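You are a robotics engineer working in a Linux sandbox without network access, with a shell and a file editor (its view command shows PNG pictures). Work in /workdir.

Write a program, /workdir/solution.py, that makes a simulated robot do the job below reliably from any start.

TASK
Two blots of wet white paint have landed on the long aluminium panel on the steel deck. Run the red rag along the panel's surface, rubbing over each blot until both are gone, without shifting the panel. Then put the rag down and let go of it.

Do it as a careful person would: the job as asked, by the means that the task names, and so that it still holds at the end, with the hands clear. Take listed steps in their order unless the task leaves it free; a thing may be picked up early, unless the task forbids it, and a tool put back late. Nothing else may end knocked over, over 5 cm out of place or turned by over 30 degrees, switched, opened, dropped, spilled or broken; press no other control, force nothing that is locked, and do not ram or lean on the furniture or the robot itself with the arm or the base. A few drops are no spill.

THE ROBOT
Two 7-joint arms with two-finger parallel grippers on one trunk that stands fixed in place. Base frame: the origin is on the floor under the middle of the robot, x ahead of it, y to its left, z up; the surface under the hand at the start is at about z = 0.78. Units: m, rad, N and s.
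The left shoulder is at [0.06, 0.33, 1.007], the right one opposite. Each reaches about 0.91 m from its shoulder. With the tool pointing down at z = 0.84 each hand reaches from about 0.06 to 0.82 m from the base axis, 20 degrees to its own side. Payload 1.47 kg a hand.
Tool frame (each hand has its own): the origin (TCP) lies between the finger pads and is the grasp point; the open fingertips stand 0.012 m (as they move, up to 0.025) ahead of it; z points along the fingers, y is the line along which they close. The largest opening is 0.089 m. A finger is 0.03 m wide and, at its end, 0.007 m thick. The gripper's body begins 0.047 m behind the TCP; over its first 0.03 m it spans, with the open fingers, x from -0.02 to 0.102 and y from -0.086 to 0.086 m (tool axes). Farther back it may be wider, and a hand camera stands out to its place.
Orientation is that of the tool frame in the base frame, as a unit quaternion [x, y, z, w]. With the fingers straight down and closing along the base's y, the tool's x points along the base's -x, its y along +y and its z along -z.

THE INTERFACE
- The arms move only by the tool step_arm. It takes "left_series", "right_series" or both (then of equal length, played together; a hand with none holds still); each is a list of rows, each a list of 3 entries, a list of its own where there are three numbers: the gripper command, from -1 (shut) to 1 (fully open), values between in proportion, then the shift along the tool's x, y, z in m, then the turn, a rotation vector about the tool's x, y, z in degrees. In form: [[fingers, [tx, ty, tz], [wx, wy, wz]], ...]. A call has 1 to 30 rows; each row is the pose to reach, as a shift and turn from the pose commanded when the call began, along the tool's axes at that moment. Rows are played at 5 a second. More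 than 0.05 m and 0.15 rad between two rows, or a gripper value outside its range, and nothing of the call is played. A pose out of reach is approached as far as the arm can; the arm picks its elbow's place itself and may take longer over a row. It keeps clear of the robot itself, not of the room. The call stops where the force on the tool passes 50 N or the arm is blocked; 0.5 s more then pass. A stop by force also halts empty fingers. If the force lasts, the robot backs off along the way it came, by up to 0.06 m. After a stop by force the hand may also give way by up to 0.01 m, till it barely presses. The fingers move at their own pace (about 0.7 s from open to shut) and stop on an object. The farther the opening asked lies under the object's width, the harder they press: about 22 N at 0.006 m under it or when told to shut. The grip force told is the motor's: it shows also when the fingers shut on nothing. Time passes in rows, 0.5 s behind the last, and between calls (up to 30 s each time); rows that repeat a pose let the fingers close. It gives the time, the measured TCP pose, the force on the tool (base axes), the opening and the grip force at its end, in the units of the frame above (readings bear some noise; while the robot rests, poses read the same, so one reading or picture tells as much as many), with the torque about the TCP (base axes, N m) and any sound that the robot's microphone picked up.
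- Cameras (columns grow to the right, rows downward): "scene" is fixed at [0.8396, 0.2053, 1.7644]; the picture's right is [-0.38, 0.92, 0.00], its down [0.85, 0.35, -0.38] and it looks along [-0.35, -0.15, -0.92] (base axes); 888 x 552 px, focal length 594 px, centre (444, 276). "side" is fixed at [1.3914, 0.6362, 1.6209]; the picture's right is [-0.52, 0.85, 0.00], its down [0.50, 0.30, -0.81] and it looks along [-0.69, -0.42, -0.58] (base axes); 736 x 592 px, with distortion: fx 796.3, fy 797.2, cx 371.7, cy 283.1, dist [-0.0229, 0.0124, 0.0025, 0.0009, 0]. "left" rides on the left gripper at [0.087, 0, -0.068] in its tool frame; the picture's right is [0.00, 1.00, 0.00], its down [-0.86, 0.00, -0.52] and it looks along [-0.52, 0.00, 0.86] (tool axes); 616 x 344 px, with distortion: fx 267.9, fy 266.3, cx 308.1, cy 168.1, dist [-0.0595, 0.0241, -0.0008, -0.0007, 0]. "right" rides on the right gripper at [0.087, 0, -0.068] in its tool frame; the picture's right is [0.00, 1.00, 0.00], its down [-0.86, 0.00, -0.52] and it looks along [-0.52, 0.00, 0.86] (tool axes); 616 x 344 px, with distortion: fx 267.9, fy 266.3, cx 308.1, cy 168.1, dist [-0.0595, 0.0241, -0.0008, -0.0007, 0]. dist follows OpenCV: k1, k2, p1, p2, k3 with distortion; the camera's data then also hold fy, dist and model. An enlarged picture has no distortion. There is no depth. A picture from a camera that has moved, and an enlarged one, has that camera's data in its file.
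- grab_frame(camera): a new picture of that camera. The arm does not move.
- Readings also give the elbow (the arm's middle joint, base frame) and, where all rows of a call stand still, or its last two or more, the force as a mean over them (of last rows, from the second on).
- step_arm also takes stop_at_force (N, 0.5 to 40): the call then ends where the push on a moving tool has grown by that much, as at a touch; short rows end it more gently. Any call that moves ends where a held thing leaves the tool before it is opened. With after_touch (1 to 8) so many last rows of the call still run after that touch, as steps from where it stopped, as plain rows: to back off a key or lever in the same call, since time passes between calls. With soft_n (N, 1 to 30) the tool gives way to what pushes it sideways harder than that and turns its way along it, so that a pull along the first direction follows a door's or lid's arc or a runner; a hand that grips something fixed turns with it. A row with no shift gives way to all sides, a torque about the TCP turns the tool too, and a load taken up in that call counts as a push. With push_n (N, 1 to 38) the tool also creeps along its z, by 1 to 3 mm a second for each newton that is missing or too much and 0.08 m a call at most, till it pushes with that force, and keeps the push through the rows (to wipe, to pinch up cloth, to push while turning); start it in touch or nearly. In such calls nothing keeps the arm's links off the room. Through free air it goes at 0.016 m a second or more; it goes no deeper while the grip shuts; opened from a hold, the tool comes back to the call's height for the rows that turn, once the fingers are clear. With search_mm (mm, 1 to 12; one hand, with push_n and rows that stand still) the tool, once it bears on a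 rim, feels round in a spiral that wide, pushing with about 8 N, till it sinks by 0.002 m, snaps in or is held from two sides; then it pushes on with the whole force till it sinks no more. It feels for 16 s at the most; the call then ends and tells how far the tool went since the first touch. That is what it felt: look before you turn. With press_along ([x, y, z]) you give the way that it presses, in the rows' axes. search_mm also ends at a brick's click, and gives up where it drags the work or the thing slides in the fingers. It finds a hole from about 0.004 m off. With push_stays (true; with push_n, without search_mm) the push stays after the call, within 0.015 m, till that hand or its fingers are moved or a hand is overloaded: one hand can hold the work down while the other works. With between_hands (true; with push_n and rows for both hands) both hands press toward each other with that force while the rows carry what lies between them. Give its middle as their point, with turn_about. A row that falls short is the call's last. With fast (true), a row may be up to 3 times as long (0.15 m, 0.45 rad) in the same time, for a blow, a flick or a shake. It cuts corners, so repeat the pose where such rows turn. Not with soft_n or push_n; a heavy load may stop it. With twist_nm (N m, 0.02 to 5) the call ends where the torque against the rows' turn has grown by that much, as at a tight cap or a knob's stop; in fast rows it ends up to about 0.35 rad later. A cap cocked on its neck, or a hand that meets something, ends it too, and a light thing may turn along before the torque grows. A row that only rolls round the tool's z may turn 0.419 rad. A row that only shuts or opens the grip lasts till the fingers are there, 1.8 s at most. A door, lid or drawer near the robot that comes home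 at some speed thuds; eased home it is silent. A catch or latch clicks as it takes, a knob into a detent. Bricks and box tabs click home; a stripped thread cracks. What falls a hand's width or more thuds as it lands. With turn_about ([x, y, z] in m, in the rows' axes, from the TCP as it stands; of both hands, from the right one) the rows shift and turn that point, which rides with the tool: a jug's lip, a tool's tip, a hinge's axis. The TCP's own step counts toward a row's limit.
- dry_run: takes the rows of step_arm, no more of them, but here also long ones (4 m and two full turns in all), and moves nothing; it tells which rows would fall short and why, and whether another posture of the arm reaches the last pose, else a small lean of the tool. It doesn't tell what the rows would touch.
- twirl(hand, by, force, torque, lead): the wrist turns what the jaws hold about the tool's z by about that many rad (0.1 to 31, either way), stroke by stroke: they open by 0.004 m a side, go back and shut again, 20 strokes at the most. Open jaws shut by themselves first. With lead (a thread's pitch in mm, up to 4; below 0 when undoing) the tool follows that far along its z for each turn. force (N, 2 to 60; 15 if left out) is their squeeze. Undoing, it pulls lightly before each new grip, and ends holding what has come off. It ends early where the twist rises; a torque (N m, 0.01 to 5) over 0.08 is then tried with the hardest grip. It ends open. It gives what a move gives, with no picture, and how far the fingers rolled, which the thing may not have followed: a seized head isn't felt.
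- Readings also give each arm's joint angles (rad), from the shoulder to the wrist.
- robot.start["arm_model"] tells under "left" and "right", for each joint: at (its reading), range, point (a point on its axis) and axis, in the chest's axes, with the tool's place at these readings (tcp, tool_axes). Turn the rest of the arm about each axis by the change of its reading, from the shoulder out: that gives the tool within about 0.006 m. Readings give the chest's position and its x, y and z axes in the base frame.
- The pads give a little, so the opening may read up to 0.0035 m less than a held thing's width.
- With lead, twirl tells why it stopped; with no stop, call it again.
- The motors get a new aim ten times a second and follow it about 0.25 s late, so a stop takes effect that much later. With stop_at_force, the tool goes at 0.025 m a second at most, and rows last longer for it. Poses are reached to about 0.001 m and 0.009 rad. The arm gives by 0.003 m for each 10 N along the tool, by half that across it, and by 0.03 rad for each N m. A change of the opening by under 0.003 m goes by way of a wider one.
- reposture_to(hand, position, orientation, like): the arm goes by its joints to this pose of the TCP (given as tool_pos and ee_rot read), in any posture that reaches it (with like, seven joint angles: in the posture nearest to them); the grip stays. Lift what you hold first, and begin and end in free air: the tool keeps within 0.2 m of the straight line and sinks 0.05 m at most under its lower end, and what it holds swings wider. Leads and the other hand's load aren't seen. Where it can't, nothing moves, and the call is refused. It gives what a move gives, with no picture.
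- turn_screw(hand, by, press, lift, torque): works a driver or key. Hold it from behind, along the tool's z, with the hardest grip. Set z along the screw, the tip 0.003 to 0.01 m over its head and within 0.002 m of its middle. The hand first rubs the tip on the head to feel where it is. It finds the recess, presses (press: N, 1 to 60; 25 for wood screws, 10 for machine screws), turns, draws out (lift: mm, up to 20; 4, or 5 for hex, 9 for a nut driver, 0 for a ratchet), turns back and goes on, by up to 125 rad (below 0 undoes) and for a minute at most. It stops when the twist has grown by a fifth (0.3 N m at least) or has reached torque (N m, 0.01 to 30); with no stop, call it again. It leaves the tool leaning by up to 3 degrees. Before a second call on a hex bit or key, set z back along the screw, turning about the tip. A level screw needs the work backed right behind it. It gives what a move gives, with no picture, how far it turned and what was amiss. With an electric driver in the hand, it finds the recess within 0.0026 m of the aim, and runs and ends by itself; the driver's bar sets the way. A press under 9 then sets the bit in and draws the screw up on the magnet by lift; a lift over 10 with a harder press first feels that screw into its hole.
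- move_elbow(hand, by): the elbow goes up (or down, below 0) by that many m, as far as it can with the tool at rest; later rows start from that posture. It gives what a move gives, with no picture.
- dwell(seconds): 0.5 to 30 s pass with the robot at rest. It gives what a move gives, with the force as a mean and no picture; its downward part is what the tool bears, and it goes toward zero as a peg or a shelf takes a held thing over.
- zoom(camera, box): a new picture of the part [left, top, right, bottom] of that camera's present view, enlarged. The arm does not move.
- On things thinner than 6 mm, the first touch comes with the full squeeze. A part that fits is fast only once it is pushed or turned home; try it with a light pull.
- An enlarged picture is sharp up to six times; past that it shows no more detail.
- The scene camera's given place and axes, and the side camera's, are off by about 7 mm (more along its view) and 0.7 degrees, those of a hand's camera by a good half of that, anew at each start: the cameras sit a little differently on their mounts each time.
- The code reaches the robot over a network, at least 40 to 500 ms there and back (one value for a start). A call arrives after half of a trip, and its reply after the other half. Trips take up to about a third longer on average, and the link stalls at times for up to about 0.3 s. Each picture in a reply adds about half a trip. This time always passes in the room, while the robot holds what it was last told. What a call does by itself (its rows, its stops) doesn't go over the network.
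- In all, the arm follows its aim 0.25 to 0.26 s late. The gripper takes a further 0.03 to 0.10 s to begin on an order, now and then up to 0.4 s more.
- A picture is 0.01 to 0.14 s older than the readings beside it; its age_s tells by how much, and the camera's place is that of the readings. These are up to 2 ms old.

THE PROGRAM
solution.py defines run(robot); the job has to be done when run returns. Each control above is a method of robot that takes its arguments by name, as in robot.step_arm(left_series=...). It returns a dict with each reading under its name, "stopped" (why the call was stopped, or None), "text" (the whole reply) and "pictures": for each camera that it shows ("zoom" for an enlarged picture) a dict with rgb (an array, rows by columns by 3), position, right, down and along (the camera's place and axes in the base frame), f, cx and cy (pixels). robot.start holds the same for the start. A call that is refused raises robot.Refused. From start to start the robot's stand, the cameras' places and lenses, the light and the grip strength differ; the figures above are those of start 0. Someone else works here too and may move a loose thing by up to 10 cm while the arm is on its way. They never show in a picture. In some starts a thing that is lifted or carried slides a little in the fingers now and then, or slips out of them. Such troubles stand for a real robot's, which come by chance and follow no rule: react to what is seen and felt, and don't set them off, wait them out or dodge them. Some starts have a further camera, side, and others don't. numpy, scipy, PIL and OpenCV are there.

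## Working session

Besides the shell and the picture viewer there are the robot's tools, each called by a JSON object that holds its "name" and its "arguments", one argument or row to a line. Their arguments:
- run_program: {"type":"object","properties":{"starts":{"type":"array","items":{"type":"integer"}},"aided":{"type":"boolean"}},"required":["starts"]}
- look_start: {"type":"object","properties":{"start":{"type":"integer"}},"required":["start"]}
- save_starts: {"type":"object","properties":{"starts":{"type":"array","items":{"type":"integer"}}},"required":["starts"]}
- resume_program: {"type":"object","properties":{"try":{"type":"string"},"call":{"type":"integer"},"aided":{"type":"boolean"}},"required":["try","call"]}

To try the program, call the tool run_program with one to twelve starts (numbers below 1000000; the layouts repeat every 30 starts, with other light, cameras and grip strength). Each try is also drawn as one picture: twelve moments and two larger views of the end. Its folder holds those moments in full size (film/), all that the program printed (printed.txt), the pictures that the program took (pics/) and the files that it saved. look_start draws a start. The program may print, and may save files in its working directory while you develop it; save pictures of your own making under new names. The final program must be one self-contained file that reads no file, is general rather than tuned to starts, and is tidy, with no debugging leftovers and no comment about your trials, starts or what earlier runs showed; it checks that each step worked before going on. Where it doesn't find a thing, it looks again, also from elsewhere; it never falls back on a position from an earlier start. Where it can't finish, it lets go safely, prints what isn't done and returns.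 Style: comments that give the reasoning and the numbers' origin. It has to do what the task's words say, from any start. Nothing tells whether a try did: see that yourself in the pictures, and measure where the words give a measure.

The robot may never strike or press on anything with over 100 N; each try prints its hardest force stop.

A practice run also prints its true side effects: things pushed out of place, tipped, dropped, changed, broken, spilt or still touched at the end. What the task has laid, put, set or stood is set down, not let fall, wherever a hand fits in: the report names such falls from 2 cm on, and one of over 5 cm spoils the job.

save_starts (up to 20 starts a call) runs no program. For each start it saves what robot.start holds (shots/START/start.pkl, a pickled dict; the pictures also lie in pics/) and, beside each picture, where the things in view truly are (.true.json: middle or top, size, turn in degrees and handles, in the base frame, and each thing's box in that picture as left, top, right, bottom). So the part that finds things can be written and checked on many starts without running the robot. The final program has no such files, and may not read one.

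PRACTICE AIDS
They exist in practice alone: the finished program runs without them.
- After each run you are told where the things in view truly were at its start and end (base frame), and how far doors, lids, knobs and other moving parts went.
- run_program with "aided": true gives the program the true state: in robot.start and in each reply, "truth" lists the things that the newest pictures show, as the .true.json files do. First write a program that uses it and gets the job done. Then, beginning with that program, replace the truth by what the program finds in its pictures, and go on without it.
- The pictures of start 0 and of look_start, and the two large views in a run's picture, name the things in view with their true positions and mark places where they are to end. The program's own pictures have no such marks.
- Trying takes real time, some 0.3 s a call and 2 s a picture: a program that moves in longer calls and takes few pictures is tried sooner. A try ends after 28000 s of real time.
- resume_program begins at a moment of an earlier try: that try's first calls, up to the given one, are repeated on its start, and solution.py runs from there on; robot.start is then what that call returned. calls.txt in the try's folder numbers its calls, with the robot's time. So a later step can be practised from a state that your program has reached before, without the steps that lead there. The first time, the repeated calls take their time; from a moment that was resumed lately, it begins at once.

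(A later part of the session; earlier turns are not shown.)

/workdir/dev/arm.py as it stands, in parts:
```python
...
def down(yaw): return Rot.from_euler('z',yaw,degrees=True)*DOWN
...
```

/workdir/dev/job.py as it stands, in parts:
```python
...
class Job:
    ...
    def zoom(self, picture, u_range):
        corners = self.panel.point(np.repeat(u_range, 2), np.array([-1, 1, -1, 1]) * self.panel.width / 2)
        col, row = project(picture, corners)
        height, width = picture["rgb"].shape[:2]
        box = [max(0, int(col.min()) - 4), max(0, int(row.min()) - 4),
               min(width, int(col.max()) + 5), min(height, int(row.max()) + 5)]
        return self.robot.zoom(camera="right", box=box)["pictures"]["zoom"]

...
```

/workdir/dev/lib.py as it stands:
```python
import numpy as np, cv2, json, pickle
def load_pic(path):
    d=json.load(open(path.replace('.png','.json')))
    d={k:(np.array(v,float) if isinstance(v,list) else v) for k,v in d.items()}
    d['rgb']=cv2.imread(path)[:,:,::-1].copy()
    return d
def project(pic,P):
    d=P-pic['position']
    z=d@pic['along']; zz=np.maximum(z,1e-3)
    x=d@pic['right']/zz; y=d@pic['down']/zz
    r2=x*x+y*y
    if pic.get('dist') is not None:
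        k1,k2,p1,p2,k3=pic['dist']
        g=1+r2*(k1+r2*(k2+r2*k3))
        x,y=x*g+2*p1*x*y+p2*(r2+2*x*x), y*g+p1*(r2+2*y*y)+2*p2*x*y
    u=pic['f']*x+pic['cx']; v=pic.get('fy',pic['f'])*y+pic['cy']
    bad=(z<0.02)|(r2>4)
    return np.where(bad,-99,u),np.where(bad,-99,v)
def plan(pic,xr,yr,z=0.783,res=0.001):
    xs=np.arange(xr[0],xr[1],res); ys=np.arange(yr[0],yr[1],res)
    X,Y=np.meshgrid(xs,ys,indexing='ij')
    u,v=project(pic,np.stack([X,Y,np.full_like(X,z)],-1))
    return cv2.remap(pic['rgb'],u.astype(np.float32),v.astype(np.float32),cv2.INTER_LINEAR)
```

Create /workdir/dev/main.py:
```python
"""Wipe the wet paint off the aluminium panel with the red rag, then put the rag down.

The right hand's camera finds the panel and the paint. The right hand pinches the rag near
its middle, so that cloth lies under and around both fingertips; where it cannot reach that
far, the left hand first brings the rag over. It rubs to and fro along the panel with a light
push, sets the rag down on the deck and looks again. What is left gets another round.

Everything of interest is flat, so pictures are resampled onto the plane of the panel's top
and measured there. Lengths are in m, angles in rad, forces in N.
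"""
from dataclasses import dataclass

import cv2
import numpy as np
from scipy import ndimage
from scipy.spatial.transform import Rotation

DECK_Z = 0.78                # given with the task; every contact is felt for, not assumed
TOP_Z = DECK_Z + 0.003       # the panel and the flat rag are a few mm thick
HOVER_Z = DECK_Z + 0.12      # fingertips 0.1 m up: clear of a crumpled rag
RAG_LOOK_Z = DECK_Z + 0.28   # from here the whole rag fits in a hand's picture
LOOK_Z = DECK_Z + 0.34       # from here the whole panel does
REACH = 0.69                 # from the shoulder's axis, fingers down, up to HOVER_Z

OPEN, SHUT = 1.0, -1.0
BITE = 0.3                   # 0.058 m open: gathers a fold about as deep as the finger pads
EMPTY = 0.002                # a fold of rag keeps the fingers some 0.006 m apart
TOUCH = 3                    # well above the force reading's noise of about 0.5 N
PINCH_PUSH = 6               # enough for the fingertips to drag the cloth together
WIPE_PUSH = 5                # drags with 1 to 2 N, far less than the panel's grip on the deck
CARRY = 0.045                # lifts the rag over the panel's edge and leaves it spread out

ROUNDS = 4                   # of wiping and looking again
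GRASP_TRIES = 8              # looks and pinches to get the rag into the right hand
SLIP_TRIES = 5               # new grasps within one round

MAP_STEP = 0.002             # about one pixel of a hand's camera at LOOK_Z
MAP = np.stack(np.meshgrid(np.arange(0.25, 1.0, MAP_STEP),       # all that the arms reach
                           np.arange(-1.0, 0.8, MAP_STEP), indexing="ij"), axis=-1)


class Slipped(Exception):
    """The rag has left the fingers."""


class CannotGoOn(Exception):
    """A step failed and trying again did not help."""


# ------------------------------------------------------------------------------- seeing

def project(picture, points):
    """Pixel columns and rows of xy points at TOP_Z, with the lens's distortion."""
    heights = np.full(points.shape[:-1] + (1,), TOP_Z)
    ray = np.concatenate([points, heights], axis=-1) - picture["position"]
    depth = np.maximum(ray @ picture["along"], 1e-3)
    # 1.5 lies outside every picture; farther out the lens's polynomial could fold back in.
    x = np.clip(ray @ picture["right"] / depth, -1.5, 1.5)
    y = np.clip(ray @ picture["down"] / depth, -1.5, 1.5)
    k1, k2, p1, p2, k3 = picture.get("dist", np.zeros(5))
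    r2 = x * x + y * y
    radial = 1 + r2 * (k1 + r2 * (k2 + r2 * k3))
    x, y = (x * radial + 2 * p1 * x * y + p2 * (r2 + 2 * x * x),
            y * radial + 2 * p2 * x * y + p1 * (r2 + 2 * y * y))
    return picture["f"] * x + picture["cx"], picture.get("fy", picture["f"]) * y + picture["cy"]


def sample(picture, grid):
    """The picture's colours at a grid of xy points, and which of them it shows at all."""
    col, row = project(picture, grid)
    height, width = picture["rgb"].shape[:2]
    rgb = cv2.remap(picture["rgb"].astype(np.float32), col.astype(np.float32),
                    row.astype(np.float32), cv2.INTER_LINEAR, borderMode=cv2.BORDER_REPLICATE)
    return rgb, (col >= 1) & (col <= width - 2) & (row >= 1) & (row <= height - 2)


def is_red(rgb):
    """The rag has 2 to 3 times as much red as green or blue; rust and cork stay under 1.5."""
    return rgb[..., 0] > 1.7 * np.maximum(rgb[..., 1:].max(axis=-1), 25)


def lightness(rgb):
    """Log of green and blue: differences are contrasts, whatever the exposure; red is dark."""
    return np.log(rgb[..., 1:].mean(axis=-1) + 10)


def find_rag(picture):
    """The rag as a mask on MAP: the largest red patch, if it has 40 cm2. Else None."""
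    rgb, seen = sample(picture, MAP)
    labels, count = ndimage.label(ndimage.binary_opening(is_red(rgb) & seen, iterations=2))
    if count == 0:
        return None
    rag = labels == 1 + np.argmax(np.bincount(labels.ravel())[1:])
    return ndimage.binary_fill_holes(rag) if rag.sum() * MAP_STEP ** 2 > 0.004 else None


def rag_lies_at(picture, xy, radius):
    """Whether a disc about xy is covered with the rag."""
    rgb, seen = sample(picture, MAP)
    disc = seen & (np.linalg.norm(MAP - xy, axis=-1) < radius)
    return disc.any() and is_red(rgb)[disc].mean() > 0.9


@dataclass
class Panel:
    """A rectangle. From its middle, u runs along it to the left and v across it, ahead."""
    centre: np.ndarray
    along: np.ndarray
    length: float
    width: float
    whole: bool = False      # both ends were seen

    @property
    def across(self):
        return np.array([self.along[1], -self.along[0]])

    def point(self, u, v):
        return self.centre + np.multiply.outer(u, self.along) + np.multiply.outer(v, self.across)

    def distance_outside(self, points):
        """How far points lie outside the outline; below 0 on the panel."""
        offset = points - self.centre
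        return np.maximum(np.abs(offset @ self.along) - self.length / 2,
                          np.abs(offset @ self.across) - self.width / 2)


def trace_side(picture, middle, outward, span):
    """Follow the step from light panel to dark deck within 0.01 m of one side of a rectangle.

    Gives the share of the side that shows it, and how far out it lies at the middle and
    how that grows along the side (outward turned a quarter clockwise).
    """
    at = np.arange(-span / 2 + 0.01, span / 2 - 0.01, 0.004)
    out = np.arange(-13, 14) * 0.001
    tangent = np.array([outward[1], -outward[0]])
    rgb, seen = sample(picture, middle + at[:, None, None] * tangent + out[:, None] * outward)
    light = lightness(rgb)
    step = light[:, :-6] - light[:, 6:]
    # Even at its dullest the aluminium is a fifth lighter than the deck.
    found = (step.max(axis=1) > 0.12) & seen.all(axis=1)
    if found.sum() < 10:
        return 0.0, 0.0, 0.0
    at, offset = at[found], out[3:-3][step.argmax(axis=1)][found]
    slope = np.median((offset[len(at) // 2:][:len(at) // 2] - offset[:len(at) // 2])
                      / (at[len(at) // 2:][:len(at) // 2] - at[:len(at) // 2]))
    return found.mean(), np.median(offset - slope * at), slope


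def fit_to_edges(picture, rough):
    """Move a rough rectangle's sides onto the edges; also gives how much of them shows."""
    along, across = rough.along, rough.across
    sides = [trace_side(picture, rough.centre + outward * size / 2, outward, span)
             for outward, size, span in ((along, rough.length, rough.width),
                                         (-along, rough.length, rough.width),
                                         (across, rough.width, rough.length),
                                         (-across, rough.width, rough.length))]
    shown, (left, right, far, near), slopes = np.array(sides).T
    turned = along - across * slopes[2:].mean()
    panel = Panel(rough.centre + along * (left - right) / 2 + across * (far - near) / 2,
                  turned / np.linalg.norm(turned), rough.length + left + right,
                  rough.width + far + near, whole=bool(shown[:2].min() > 0.3))
    return panel, shown


def find_panel(picture):
    """The panel: a long, smooth rectangle that is lighter than its surroundings. Else None.

    Its brightness changes too much with the glare for any threshold, so it is found as a
    patch without edges, at several limits to suit the camera's grain and sharpness.
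    """
    rgb, seen = sample(picture, MAP)
    slope = ndimage.gaussian_gradient_magnitude(lightness(rgb), 1.2)
    best, best_score = None, 0
    for limit in (0.008, 0.012, 0.018, 0.027, 0.04):
        smooth = seen & (slope < limit) & ~is_red(rgb)
        labels, _ = ndimage.label(ndimage.binary_opening(smooth, iterations=2))
        areas = np.bincount(labels.ravel())[1:] * MAP_STEP ** 2
        for index in np.flatnonzero(areas > 0.04):      # well over a test plate's size
            centre, size, degrees = cv2.minAreaRect(MAP[labels == index + 1].astype(np.float32))
            fill = areas[index] / (size[0] * size[1])
            if max(size) < 2 * min(size) or min(size) < 0.1 or fill < 0.7:
                continue
            angle = np.radians(degrees + (90 if size[1] > size[0] else 0)) % np.pi
            # The blurred edge takes about 0.004 m from each side of the patch.
            rough = Panel(np.array(centre), np.array([np.cos(angle), np.sin(angle)]),
                          max(size) + 0.008, min(size) + 0.008)
            panel, shown = fit_to_edges(picture, rough)
            if shown[2:].min() > 0.6 and fill * shown.mean() > best_score:
                best, best_score = panel, fill * shown.mean()
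    return best


def outline_fit(picture, panel):
    """Shares of the panel's outline that lie on edges: left in place, and shifted at best.

    For the fixed camera: arms hide parts of the outline there, which lowers both alike.
    """
    shift, in_place = round(0.12 / MAP_STEP), round(0.03 / MAP_STEP)   # the latter: its error
    half_u, half_v = round(panel.length / 2 / MAP_STEP), round(panel.width / 2 / MAP_STEP)
    v, u = np.mgrid[-half_v - shift:half_v + shift + 1, -half_u - shift:half_u + shift + 1]
    rgb, seen = sample(picture, panel.point(u * MAP_STEP, v * MAP_STEP))
    hits = 0
    for axis in (0, 1):
        rise = ndimage.gaussian_filter1d(lightness(rgb), 1.5, axis=axis, order=1)
        for sign, index in ((1, 0), (-1, -1)):
            edges = ndimage.maximum_filter(seen & (sign * rise > 0.03), 5)
            side = np.zeros((2 * half_v + 1, 2 * half_u + 1), np.float32)
            np.moveaxis(side, axis, 0)[index] = 1
            hits = hits + cv2.matchTemplate(edges.astype(np.float32), side, cv2.TM_CCORR)
    share = hits / (4 * (half_u + half_v + 1))
    near = slice(shift - in_place, shift + in_place + 1)
    return share[near, near].max(), share.max()


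def find_paint(picture, panel, u_range):
    """Boxes [u low, u high, v low, v high] round the paint on a part of the panel.

    Reflections in the aluminium are as white as paint, but blurred. Paint has sharp edges,
    so detail of 1 to 3 mm tells them apart, for blots and single drops alike.
    """
    step = 0.0005
    half_v = panel.width / 2 - 0.012            # keeps the panel's own edge out
    v, u = np.meshgrid(np.arange(-half_v, half_v, step), np.arange(*u_range, step), indexing="ij")
    rgb, seen = sample(picture, panel.point(u, v))
    light = lightness(rgb)
    # Leave out the rag and the black fingers, with 0.012 m round them for their shadows.
    bare = ndimage.minimum_filter(seen & ~is_red(rgb) & (light > np.median(light) - 0.7), 49)
    if not bare.any():
        return []
    detail = np.abs(ndimage.gaussian_filter(light, 1.2) - ndimage.gaussian_filter(light, 5))
    # The median is two thirds of the grain's deviation, so this is 8 deviations at least.
    marks = bare & (detail > max(0.03, 12 * np.median(detail[bare])))
    groups, count = ndimage.label(ndimage.maximum_filter(marks, 31))    # joins within 0.015 m
    spots = [marks & (groups == label) for label in range(1, count + 1)]
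    return [np.array([u[spot].min(), u[spot].max(), v[spot].min(), v[spot].max()])
            for spot in spots if spot.sum() >= 6]       # a drop of 1.5 mm covers 7 cells


# ----------------------------------------------------------------------------- planning

def plan_strokes(panel, spots):
    """Strokes (u from, u to, v, m per row) that rub to and fro over all the spots.

    The rag shoves a ridge of paint ahead while it soaks it up, and leaves the rest where the
    stroke ends. So a stroke ends 0.04 m past the paint, and the next starts 0.05 m farther
    out and takes that rest back along the panel, with the rag's other side.
    """
    last_u, last_v = panel.length / 2 - 0.03, panel.width / 2 - 0.025   # fingers on the panel
    spots = sorted(spots, key=lambda spot: spot[2] + spot[3])
    strokes = []
    while spots:
        # The pressed cloth clears a band of some 0.05 m; spots in one band share strokes.
        band = np.array([spot for spot in spots if spot[2:].mean() < spots[0][2:].mean() + 0.03])
        spots = spots[len(band):]
        (low, _, near, _), (_, high, _, far) = band.min(axis=0), band.max(axis=0)
        swing = np.clip((far - near) / 2 - 0.015, 0.012, 0.03)  # a finger is 0.03 m wide
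        for count, side in enumerate((0, 1, -1, 0)):
            ends = (high + 0.09, low - 0.04) if count % 2 == 0 else (low - 0.09, high + 0.04)
            v = np.clip((near + far) / 2 + side * swing, -last_v, last_v)
            # The first stroke meets the bulk of the paint: 0.03 m/s lets it soak in.
            strokes.append((*np.clip(ends, -last_u, last_u), v, 0.008 if count else 0.006))
    return strokes


# ------------------------------------------------------------------------------- moving

def pointing_down(yaw):
    """Fingers down; at yaw 0 they close along y and the camera is on the robot's side."""
    return Rotation.from_euler("z", yaw) * Rotation.from_quat([0, 1, 0, 0])


class Hand:
    """One arm, moved by places in the base frame, with the fingers pointing down."""

    def __init__(self, robot, name, readings, work_yaw, parking):
        self.robot, self.name, self.readings = robot, name, readings
        self.work_yaw, self.parking = work_yaw, np.array(parking)
        self.side = 1 if name == "left" else -1
        self.shoulder = np.array([0.06, 0.33 * self.side])
        self.start_joints = readings[name + "_joint angles"]
        self.grip = OPEN
        self.holding = False

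    @property
    def position(self):
        return np.array(self.readings[self.name + "_tool_pos"])

    @property
    def rotation(self):
        return Rotation.from_quat(self.readings[self.name + "_ee_rot"])

    @property
    def yaw(self):
        """The wrist turns outward only, so yaw is counted within 180 degrees of that side."""
        x, y, _ = self.rotation.apply([-1, 0, 0])
        middle = self.side * np.pi / 2
        return (np.arctan2(y, x) - middle + np.pi) % (2 * np.pi) - np.pi + middle

    @property
    def has_cloth(self):
        return self.readings[self.name + "_width"] > EMPTY

    def reaches(self, points):
        return np.linalg.norm(points - self.shoulder, axis=-1) <= REACH

    def look(self):
        return self.robot.grab_frame(camera=self.name)["pictures"][self.name]

    def play(self, poses, **options):
        """Play poses (grip, position, rotation) as one call; gives why it stopped, if it did."""
        to_tool, origin = self.rotation.inv(), self.position
        rows = [[float(grip), to_tool.apply(position - origin).tolist(),
                 np.degrees((to_tool * rotation).as_rotvec()).tolist()]
                for grip, position, rotation in poses]
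        reply = self.robot.step_arm(**{self.name + "_series": rows}, **options)
        self.readings.update(reply)
        self.grip = poses[-1][0]
        if self.holding and not self.has_cloth:
            raise Slipped
        return reply["stopped"]

    def glide(self, xy, z, step, yaw=None, **options):
        """Go in a straight line, step m to a row; gives why it stopped, if it did."""
        start, start_yaw = self.position, self.yaw
        shift = np.append(xy, z) - start
        turn = 0 if yaw is None else yaw - start_yaw
        lean = (pointing_down(start_yaw).inv() * self.rotation).as_rotvec()
        count = int(max(np.linalg.norm(shift) / step,
                        (abs(turn) + np.linalg.norm(lean)) / 0.13)) + 1     # 0.15 is allowed
        poses = [(self.grip, start + shift * share,
                  pointing_down(start_yaw + turn * share) * Rotation.from_rotvec(lean * (1 - share)))
                 for share in np.arange(1, count + 1) / count]
        for first in range(0, count, 22):       # keeps one call's turn under 180 degrees
            stopped = self.play(poses[first:first + 22], **options)
            if stopped:
                return stopped
        return None

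    def move(self, xy, z, step=0.04, yaw=None):
        """Go through free air, and make sure that the hand got there."""
        for _ in range(2):
            stopped = self.glide(xy, z, step, yaw)
            if not stopped and np.linalg.norm(self.position - np.append(xy, z)) < 0.015:
                return
        raise CannotGoOn(f"the {self.name} hand did not get to {np.round(xy, 2)} "
                         f"({stopped or 'out of reach'})")

    def carry(self, xy):
        self.move(xy, self.position[2], 0.015)

    def rise(self, by):
        self.move(self.position[:2], self.position[2] + by, 0.015)

    def go_up_to(self, xy, z):
        """Take the empty hand, open, to a high place, as near to xy as it reaches there."""
        offset = xy - self.shoulder
        xy = self.shoulder + offset * min(1, 0.6 / np.linalg.norm(offset))
        # At yaw 0 the wrist joint ends where the arm points straight ahead; keep 0.22 from it.
        yaw = self.side * max(0, self.side * np.arctan2(offset[1], offset[0]) + 0.22)
        self.grip = OPEN
        self.glide(xy, z, 0.04, yaw)
        # The elbow wanders from move to move; set it back before a joint reaches its end.
        if abs(self.readings[self.name + "_joint angles"][2] - self.start_joints[2]) > 0.8:
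            try:
                self.readings.update(self.robot.reposture_to(
                    hand=self.name, position=[*map(float, xy), z], like=self.start_joints,
                    orientation=pointing_down(yaw).as_quat().tolist()))
            except self.robot.Refused:
                pass                            # nothing has moved, and the old posture serves

    def park(self):
        if np.linalg.norm(self.position - np.append(self.parking, LOOK_Z)) > 0.02:
            self.go_up_to(self.parking, LOOK_Z)

    def touch_down(self):
        """Sink till the fingertips bear on something within 0.04 m of the deck."""
        for _ in range(3):
            touched = self.glide(self.position[:2], DECK_Z, 0.005, stop_at_force=TOUCH)
            if touched and self.position[2] < DECK_Z + 0.065:   # they stand 0.025 m ahead
                return
        raise CannotGoOn(f"the {self.name} hand did not feel the surface where it should be")

    def pinch(self):
        """From HOVER_Z, gather a fold of the cloth below and lift it. Tells whether it holds."""
        self.move(self.position[:2], DECK_Z + 0.06, 0.02)
        self.touch_down()
        # The fingertips move ahead as they shut; small steps let the push stay even.
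        grips = [BITE, *np.linspace(BITE, SHUT, 5), SHUT]
        self.play([(grip, self.position, self.rotation) for grip in grips], push_n=PINCH_PUSH)
        self.rise(CARRY)
        self.holding = self.has_cloth
        if not self.holding:
            self.let_go()
        return self.holding

    def let_go(self):
        self.holding = False
        self.play([(BITE, self.position + [0, 0, 0.001], self.rotation)] * 2)
        self.move(self.position[:2], HOVER_Z, 0.02)

    def set_down(self, xy):
        self.carry(xy)
        self.touch_down()
        self.let_go()


# ------------------------------------------------------------------------------ the job

class Job:
    def __init__(self, robot):
        self.robot = robot
        readings = dict(robot.start)
        # The yaws keep each wrist joint off its end at work; half a turn does so along the
        # whole panel. A parked hand is 0.2 m to the side of where the other one works.
        self.left = Hand(robot, "left", readings, work_yaw=0.4, parking=(0.40, 0.43))
        self.right = Hand(robot, "right", readings, work_yaw=-np.pi, parking=(0.42, -0.22))
        self.fixed_cameras = [name for name in ("scene", "side") if name in robot.start["pictures"]]
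        self.panel = None
        self.rag = None
        self.undone = "the paint is not wiped off"

    def fixed_view(self, camera):
        return self.robot.grab_frame(camera=camera)["pictures"][camera]

    def views(self):
        """Pictures of the deck for a search: fixed cameras first, then hands sent to look."""
        for camera in self.fixed_cameras:
            yield self.fixed_view(camera)
        for hand, other in ((self.right, self.left), (self.left, self.right)):
            other.park()
            for xy in ((0.42, 0.25), (0.42, 0.0), (0.55, 0.1), (0.42, 0.5)):
                hand.go_up_to(np.array(xy) * [1, hand.side], LOOK_Z)
                yield hand.look()
        self.left.park()

    # ---- the panel and the paint

    def view_panel(self, u):
        """Look at the panel from u. From 0.165 m short of it the fingers just clear its far
        edge, and the camera looks at a slant, past the glare of the lamps above."""
        self.left.park()
        self.right.go_up_to(self.panel.point(u, -0.165), LOOK_Z)
        return self.right.look()

    def measure_panel(self):
        """Measure the whole panel with the right hand's camera, which is the more exact.

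        Tells whether it worked; a part that is seen leads to a better place for the next look.
        """
        for u in (0.1, 0.0, 0.2, -0.1):
            panel = find_panel(self.view_panel(u))
            self.panel = panel or self.panel
            if panel and panel.whole:
                return True
        return False

    def locate_panel(self):
        if self.panel and self.measure_panel():
            return
        for picture in self.views():
            self.panel = find_panel(picture)
            if self.panel and self.measure_panel():
                return
        raise CannotGoOn("the panel is not to be seen")

    def paint_on(self, u_range, seen_from):
        """The paint on a part of the panel, from a picture enlarged to some 0.6 mm a pixel."""
        picture = self.view_panel(seen_from)
        corners = self.panel.point(np.repeat(u_range, 2), np.array([-1, 1] * 2) * self.panel.width / 2)
        col, row = project(picture, corners)
        height, width = picture["rgb"].shape[:2]
        box = [max(0, int(col.min()) - 4), max(0, int(row.min()) - 4),
               min(width, int(col.max()) + 5), min(height, int(row.max()) + 5)]
        enlarged = self.robot.zoom(camera="right", box=box)["pictures"]["zoom"]
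        return find_paint(enlarged, self.panel, u_range)

    def survey(self, expected=0):
        """Find the panel and all paint on it; where spots are missing, from a second side too.

        Each half is seen first from its left end, where the panel is dullest.
        """
        self.locate_panel()
        end = self.panel.length / 2 - 0.018     # keeps the panel's own edge out
        right_half, left_half = (-end, 0.02), (-0.02, end)
        spots = self.paint_on(right_half, 0.1) + self.paint_on(left_half, end)
        if len(spots) < expected:
            spots += self.paint_on(left_half, 0.0) + self.paint_on(right_half, -0.2)
        return spots

    def panel_has_moved(self):
        """Whether the fixed camera shows the panel somewhere else than it was measured."""
        in_place, at_best = outline_fit(self.fixed_view("scene"), self.panel)
        # A shift along the panel loses its ends, a good tenth of the outline each; a turn
        # loses nearly all of it at any shift.
        return in_place < 0.88 * at_best or in_place < 0.3

    def beside_panel(self, gap):
        """A place on the deck, gap beyond the panel's left end, that the right hand reaches."""
        u, v = np.meshgrid(self.panel.length / 2 + gap - np.arange(0, 0.1, 0.005),
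                           -np.arange(0, 0.1, 0.005), indexing="ij")
        places = self.panel.point(u.ravel(), v.ravel())
        return places[np.argmax(self.right.reaches(places))]

    # ---- the rag

    def search_rag(self):
        for picture in self.views():
            self.rag = find_rag(picture)
            if self.rag is not None:
                return
        raise CannotGoOn("the rag is not to be seen")

    def pinch_place(self, hand):
        """Where this hand should pinch, and how much cloth lies round there. Else None.

        The place is at least 0.8 times as far from the hem as the best one for either hand.
        It keeps 0.045 m from the panel's edge, where a closing finger would shove the panel.
        """
        depth = ndimage.distance_transform_edt(self.rag) * MAP_STEP
        depth *= self.left.reaches(MAP) | self.right.reaches(MAP)
        depth *= np.abs(self.panel.distance_outside(MAP)) > 0.045
        good = hand.reaches(MAP) & (depth >= max(0.8 * depth.max(), 0.01))
        if not good.any():
            return None
        best = np.argmin(np.linalg.norm(MAP[good] - self.beside_panel(0.07), axis=1))
        return MAP[good][best], depth[good][best]

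    def pick_up(self, hand):
        """One try at the rag with this hand. Tells whether it now holds it."""
        (self.right if hand is self.left else self.left).park()
        hand.go_up_to(MAP[self.rag].mean(axis=0) - [0.12, 0], RAG_LOOK_Z)
        self.rag = find_rag(hand.look())
        place = None if self.rag is None else self.pinch_place(hand)
        if place is None:
            return False
        xy, depth = place
        self.rag = None                         # from here on it has to be looked for anew
        hand.grip = BITE
        hand.move(xy, HOVER_Z, yaw=hand.work_yaw)
        # Someone may have moved it meanwhile. The fingers hide what is over 0.06 m away.
        return rag_lies_at(hand.look(), xy, min(0.06, 0.6 * depth)) and hand.pinch()

    def shift_rag(self, xy):
        """One try at bringing the rag to xy with the left hand."""
        try:
            if self.pick_up(self.left):
                self.left.set_down(xy)
        except Slipped:
            self.left.let_go()
        self.left.park()

    def take_rag(self):
        """Get the rag into the right hand."""
        for _ in range(GRASP_TRIES):
            if self.rag is None:
                self.search_rag()
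            if self.pinch_place(self.right) is None:
                self.shift_rag(self.beside_panel(0.07))
            elif self.pick_up(self.right):
                return
        raise CannotGoOn("the rag could not be picked up")

    # ---- wiping

    def stroke(self, u_from, u_to, v, step):
        hand = self.right
        hand.carry(self.panel.point(u_from, v))
        hand.touch_down()
        stopped = hand.glide(self.panel.point(u_to, v), hand.position[2], step, push_n=WIPE_PUSH)
        hand.rise(0.03)
        return stopped

    def wipe(self, strokes, watch_panel):
        """Take the rag, make the strokes and put it down beside the panel.

        After a slip the rag is taken up where it lies and the broken stroke is made again.
        If the panel is no longer where it was, the strokes are left to the next round.
        """
        for _ in range(SLIP_TRIES):
            try:
                self.take_rag()
                if watch_panel and self.panel_has_moved():
                    self.right.set_down(self.right.position[:2])
                    return
                while strokes:
                    if self.stroke(*strokes[0]):
                        strokes.clear()         # something is in the way: look again first
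                    del strokes[:1]
                self.right.set_down(self.beside_panel(0.13))    # half the rag's width
                return
            except Slipped:
                self.right.let_go()
        raise CannotGoOn("the rag keeps slipping out of the fingers")

    def rag_is_on_panel(self):
        """Whether more than a corner (10 cm2) of the rag lies on the panel."""
        self.search_rag()
        covered = self.rag & (self.panel.distance_outside(MAP) < -0.01)
        return covered.sum() * MAP_STEP ** 2 > 0.001

    def do(self):
        spots = self.survey(expected=2)
        if not spots and not self.rag_is_on_panel():
            raise CannotGoOn("no paint is to be seen on the panel")
        for count in range(ROUNDS):
            self.rag = None
            if spots:
                # In the last rounds a doubt of the fixed camera no longer holds up the work.
                self.wipe(plan_strokes(self.panel, spots), watch_panel=count < ROUNDS - 2)
            else:
                self.search_rag()
                self.shift_rag(self.panel.point(self.panel.length / 2 + 0.17, 0))
            spots = self.survey()
            self.undone = ("some paint is still on the panel" if spots else
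                           "the rag lies partly on the panel" if self.rag_is_on_panel() else None)
            if not self.undone:
                return
        raise CannotGoOn(f"{ROUNDS} rounds were not enough")

    def leave_safely(self):
        """Lower what a hand still holds till it rests, open, and lift both hands clear."""
        for hand in (self.left, self.right):
            holding, hand.holding = hand.holding, False
            try:
                if holding:
                    hand.glide(hand.position[:2], DECK_Z, 0.005, stop_at_force=TOUCH)
                if holding or hand.position[2] < HOVER_Z - 0.01:
                    hand.let_go()
            except (CannotGoOn, self.robot.Refused) as error:
                print(f"The {hand.name} hand may not be clear: {error}")


def run(robot):
    job = Job(robot)
    try:
        job.do()
        print("Done: no paint is left to be seen, and the rag lies beside the panel.")
    except (CannotGoOn, robot.Refused) as error:
        job.leave_safely()
        print(f"Not done: {job.undone}, because {error}.")
```

```text
New file created successfully at /workdir/dev/main.py
```

```bash
cd /workdir; cat > dev/t2.py <<'EOF'
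import sys,pickle,json,time,glob
sys.path.insert(0,'dev')
from main import *
import main
from lib import load_pic
for s in range(20):
    d=pickle.load(open(f'shots/{s}/start.pkl','rb'))
    T={t['name']:t for t in json.load(open(f'shots/{s}/pics/000_scene.true.json'))['things']}
    line=f'{s:2d}'
    c=np.array(T["aluminium sheet"]["centre"][:2])
    for cam in ('scene','right','side'):
        P=find_panel(d['pictures'][cam])
        if P is None: line+=f' | {cam} none'+' '*24
        else: line+=f' | {cam} {np.round((P.centre-c)*1000).astype(int)} {P.length*1000:.0f}x{P.width*1000:.0f} {np.degrees(np.arctan2(P.along[0],P.along[1])):.1f} {"W" if P.whole else "-"}'
    def fit(dx,dy,a): 
        r=outline_fit(d['pictures']['scene'],Panel(c+[dx,dy],np.array([np.sin(a),np.cos(a)]),0.672,0.192)); return f'{r[0]:.2f}/{r[1]:.2f}'
    print(line,'|',fit(0,0,0),fit(0,0.06,0),fit(0,-0.06,0),fit(0.06,0,0),fit(0,0,0.2))
for f in sorted(glob.glob('runs/007*/views.pkl')):
    for v in pickle.load(open(f,'rb')):
        P=Panel(**v['panel']); ur=np.clip(v['u_range'],-P.length/2+0.018,P.length/2-0.018)
        print(f[5:15],v['round'],round(v['station'],1),np.round(np.array(find_paint(v['pic'],P,ur))*1000).astype(int).tolist())
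EOF
python3 dev/t2.py
```

```text
 0 | scene [5 2] 673x191 0.5 W | right [0 0] 674x194 0.1 - | side [-4  5] 674x191 0.5 W | 1.00/1.00 0.76/1.00 0.75/1.00 0.59/1.00 0.32/0.40
 1 | scene none                         | right [ -3 135] 387x186 0.0 W | side [-1  9] 649x193 -0.3 - | 0.81/0.81 0.66/0.81 0.56/0.81 0.61/0.81 0.35/0.40
 2 | scene [-15 -16] 674x192 -0.6 W | right [ 2 12] 669x192 -0.3 W | side [ 0 -4] 671x191 -0.1 W | 1.00/1.00 0.73/1.00 0.77/1.00 0.53/1.00 0.32/0.37
 3 | scene [  8 -11] 674x192 -0.4 - | right [1 0] 673x192 -0.2 - | side [ 0 39] 593x189 -0.4 - | 0.88/0.88 0.73/0.88 0.73/0.88 0.52/0.88 0.26/0.35
 4 | scene [-7 -4] 669x189 0.3 W | right [ 0 -1] 678x193 0.1 W | side [ -6 -22] 686x195 -0.1 W | 1.00/1.00 0.74/1.00 0.75/1.00 0.48/1.00 0.35/0.41
 5 | scene none                         | right [0 5] 666x190 -0.2 W | side [-5 16] 655x191 -0.3 - | 0.80/0.80 0.60/0.80 0.70/0.80 0.28/0.80 0.34/0.36
 6 | scene [-14 -10] 679x193 -0.9 W | right [0 2] 672x191 -0.2 W | side [-14  -6] 676x193 0.0 W | 0.90/0.90 0.64/0.90 0.66/0.90 0.55/0.90 0.40/0.41
 7 | scene [ -6 -11] 673x191 0.1 W | right [-3 19] 625x186 0.5 - | side [  1 105] 482x190 -0.1 - | 0.89/0.89 0.62/0.89 0.65/0.89 0.59/0.89 0.31/0.43
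 8 | scene [ 2 -6] 678x193 -0.2 W | right [-6  2] 660x186 0.3 W | side [-3 75] 513x190 -0.1 - | 1.00/1.00 0.74/1.00 0.76/1.00 0.59/1.00 0.32/0.41
 9 | scene [7 4] 665x190 0.4 W | right [ 7 -2] 680x196 0.5 W | side none                         | 1.00/1.00 0.75/1.00 0.74/1.00 0.60/1.00 0.35/0.41
10 | scene [15 69] 522x190 0.2 W | right none                         | side [3 0] 668x190 0.2 - | 0.78/0.78 0.65/0.78 0.65/0.78 0.53/0.78 0.30/0.39
11 | scene [ 1 -4] 671x190 0.2 W | right [ 0 -2] 661x188 0.0 W | side [ 6 13] 664x189 -0.3 W | 1.00/1.00 0.75/1.00 0.75/1.00 0.61/1.00 0.33/0.41
12 | scene [  2 -10] 675x192 0.4 W | right [-2 -2] 684x193 0.2 - | side [-4 -5] 675x192 0.2 W | 0.86/0.86 0.60/0.86 0.62/0.86 0.61/0.86 0.30/0.44
13 | scene [-5 10] 667x188 0.5 - | right [0 1] 669x191 -0.2 W | side [  4 -18] 687x192 0.4 W | 0.99/0.99 0.84/0.99 0.74/0.99 0.62/0.99 0.34/0.41
14 | scene [0 2] 657x192 -0.4 - | right [ 2 24] 616x188 -0.3 - | side [20 14] 662x189 -0.6 W | 0.87/0.87 0.74/0.87 0.73/0.87 0.47/0.87 0.27/0.36
15 | scene [-5 10] 661x189 0.8 W | right [1 4] 677x194 0.1 W | side [ 1 27] 602x191 0.0 - | 1.00/1.00 0.79/1.00 0.75/1.00 0.61/1.00 0.37/0.44
16 | scene [7 5] 671x192 -0.2 - | right [0 4] 676x192 -0.1 W | side [-2 78] 507x192 0.1 - | 0.75/0.75 0.64/0.75 0.59/0.75 0.57/0.75 0.26/0.40
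17 | scene none                         | right [ 5 -8] 674x191 -0.2 W | side [ 1 19] 649x192 0.2 - | 0.84/0.84 0.60/0.84 0.61/0.84 0.61/0.84 0.32/0.43
18 | scene [ 14 -14] 679x192 -0.7 W | right [ 2 -4] 676x192 -0.5 W | side [-6 19] 607x194 0.7 - | 1.00/1.00 0.74/1.00 0.77/1.00 0.37/1.00 0.26/0.41
19 | scene none                         | right [ 2 -1] 689x195 -0.1 W | side [ 4 -4] 676x190 0.1 W | 0.71/0.71 0.61/0.71 0.57/0.71 0.32/0.71 0.24/0.29
007_start2 0 0 [[-79, -26, -19, 21]]
007_start2 0 0 [[152, 206, -20, 21]]
007_start2 0 -0.3 [[-77, -23, -22, 19]]
007_start2 0 0.3 [[144, 210, -26, 30], [-20, -17, -12, 18]]
007_start2 1 0 [[-129, -109, -35, 39]]
007_start2 1 0 []
007_start2 1 -0.3 [[-127, -107, -22, 26]]
007_start2 1 0.3 []
007_start3 0 0 [[-78, -24, -20, 22]]
007_start3 0 0 [[153, 207, -20, 21]]
007_start3 0 -0.3 [[-76, -23, -20, 20]]
007_start3 0 0.3 [[145, 211, -29, 28], [-20, -20, -9, 3]]
007_start3 1 0 [[-135, -109, -34, 43], [-81, -79, 54, 56]]
007_start3 1 0 [[56, 59, 45, 48]]
007_start3 1 -0.3 [[-135, -110, -36, 34], [-80, -79, 52, 55]]
007_start3 1 0.3 [[53, 61, 43, 52]]
007_start8 0 0 [[-78, -25, -19, 21]]
007_start8 0 0 [[151, 204, -15, 22]]
007_start8 0 -0.3 [[-79, -27, -15, 22]]
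007_start8 0 0.3 [[147, 212, -27, 26], [-20, -13, -20, 16]]
007_start8 1 0 [[-137, -109, 3, 46]]
007_start8 1 0 [[40, 44, 11, 15], [107, 110, 21, 24]]
007_start8 1 -0.3 [[-135, -109, 11, 48]]
007_start8 1 0.3 [[43, 51, 8, 16], [110, 116, 18, 24]]
007_start8 2 0 []
007_start8 2 0 []
007_start8 2 -0.3 []
007_start8 2 0.3 []
```

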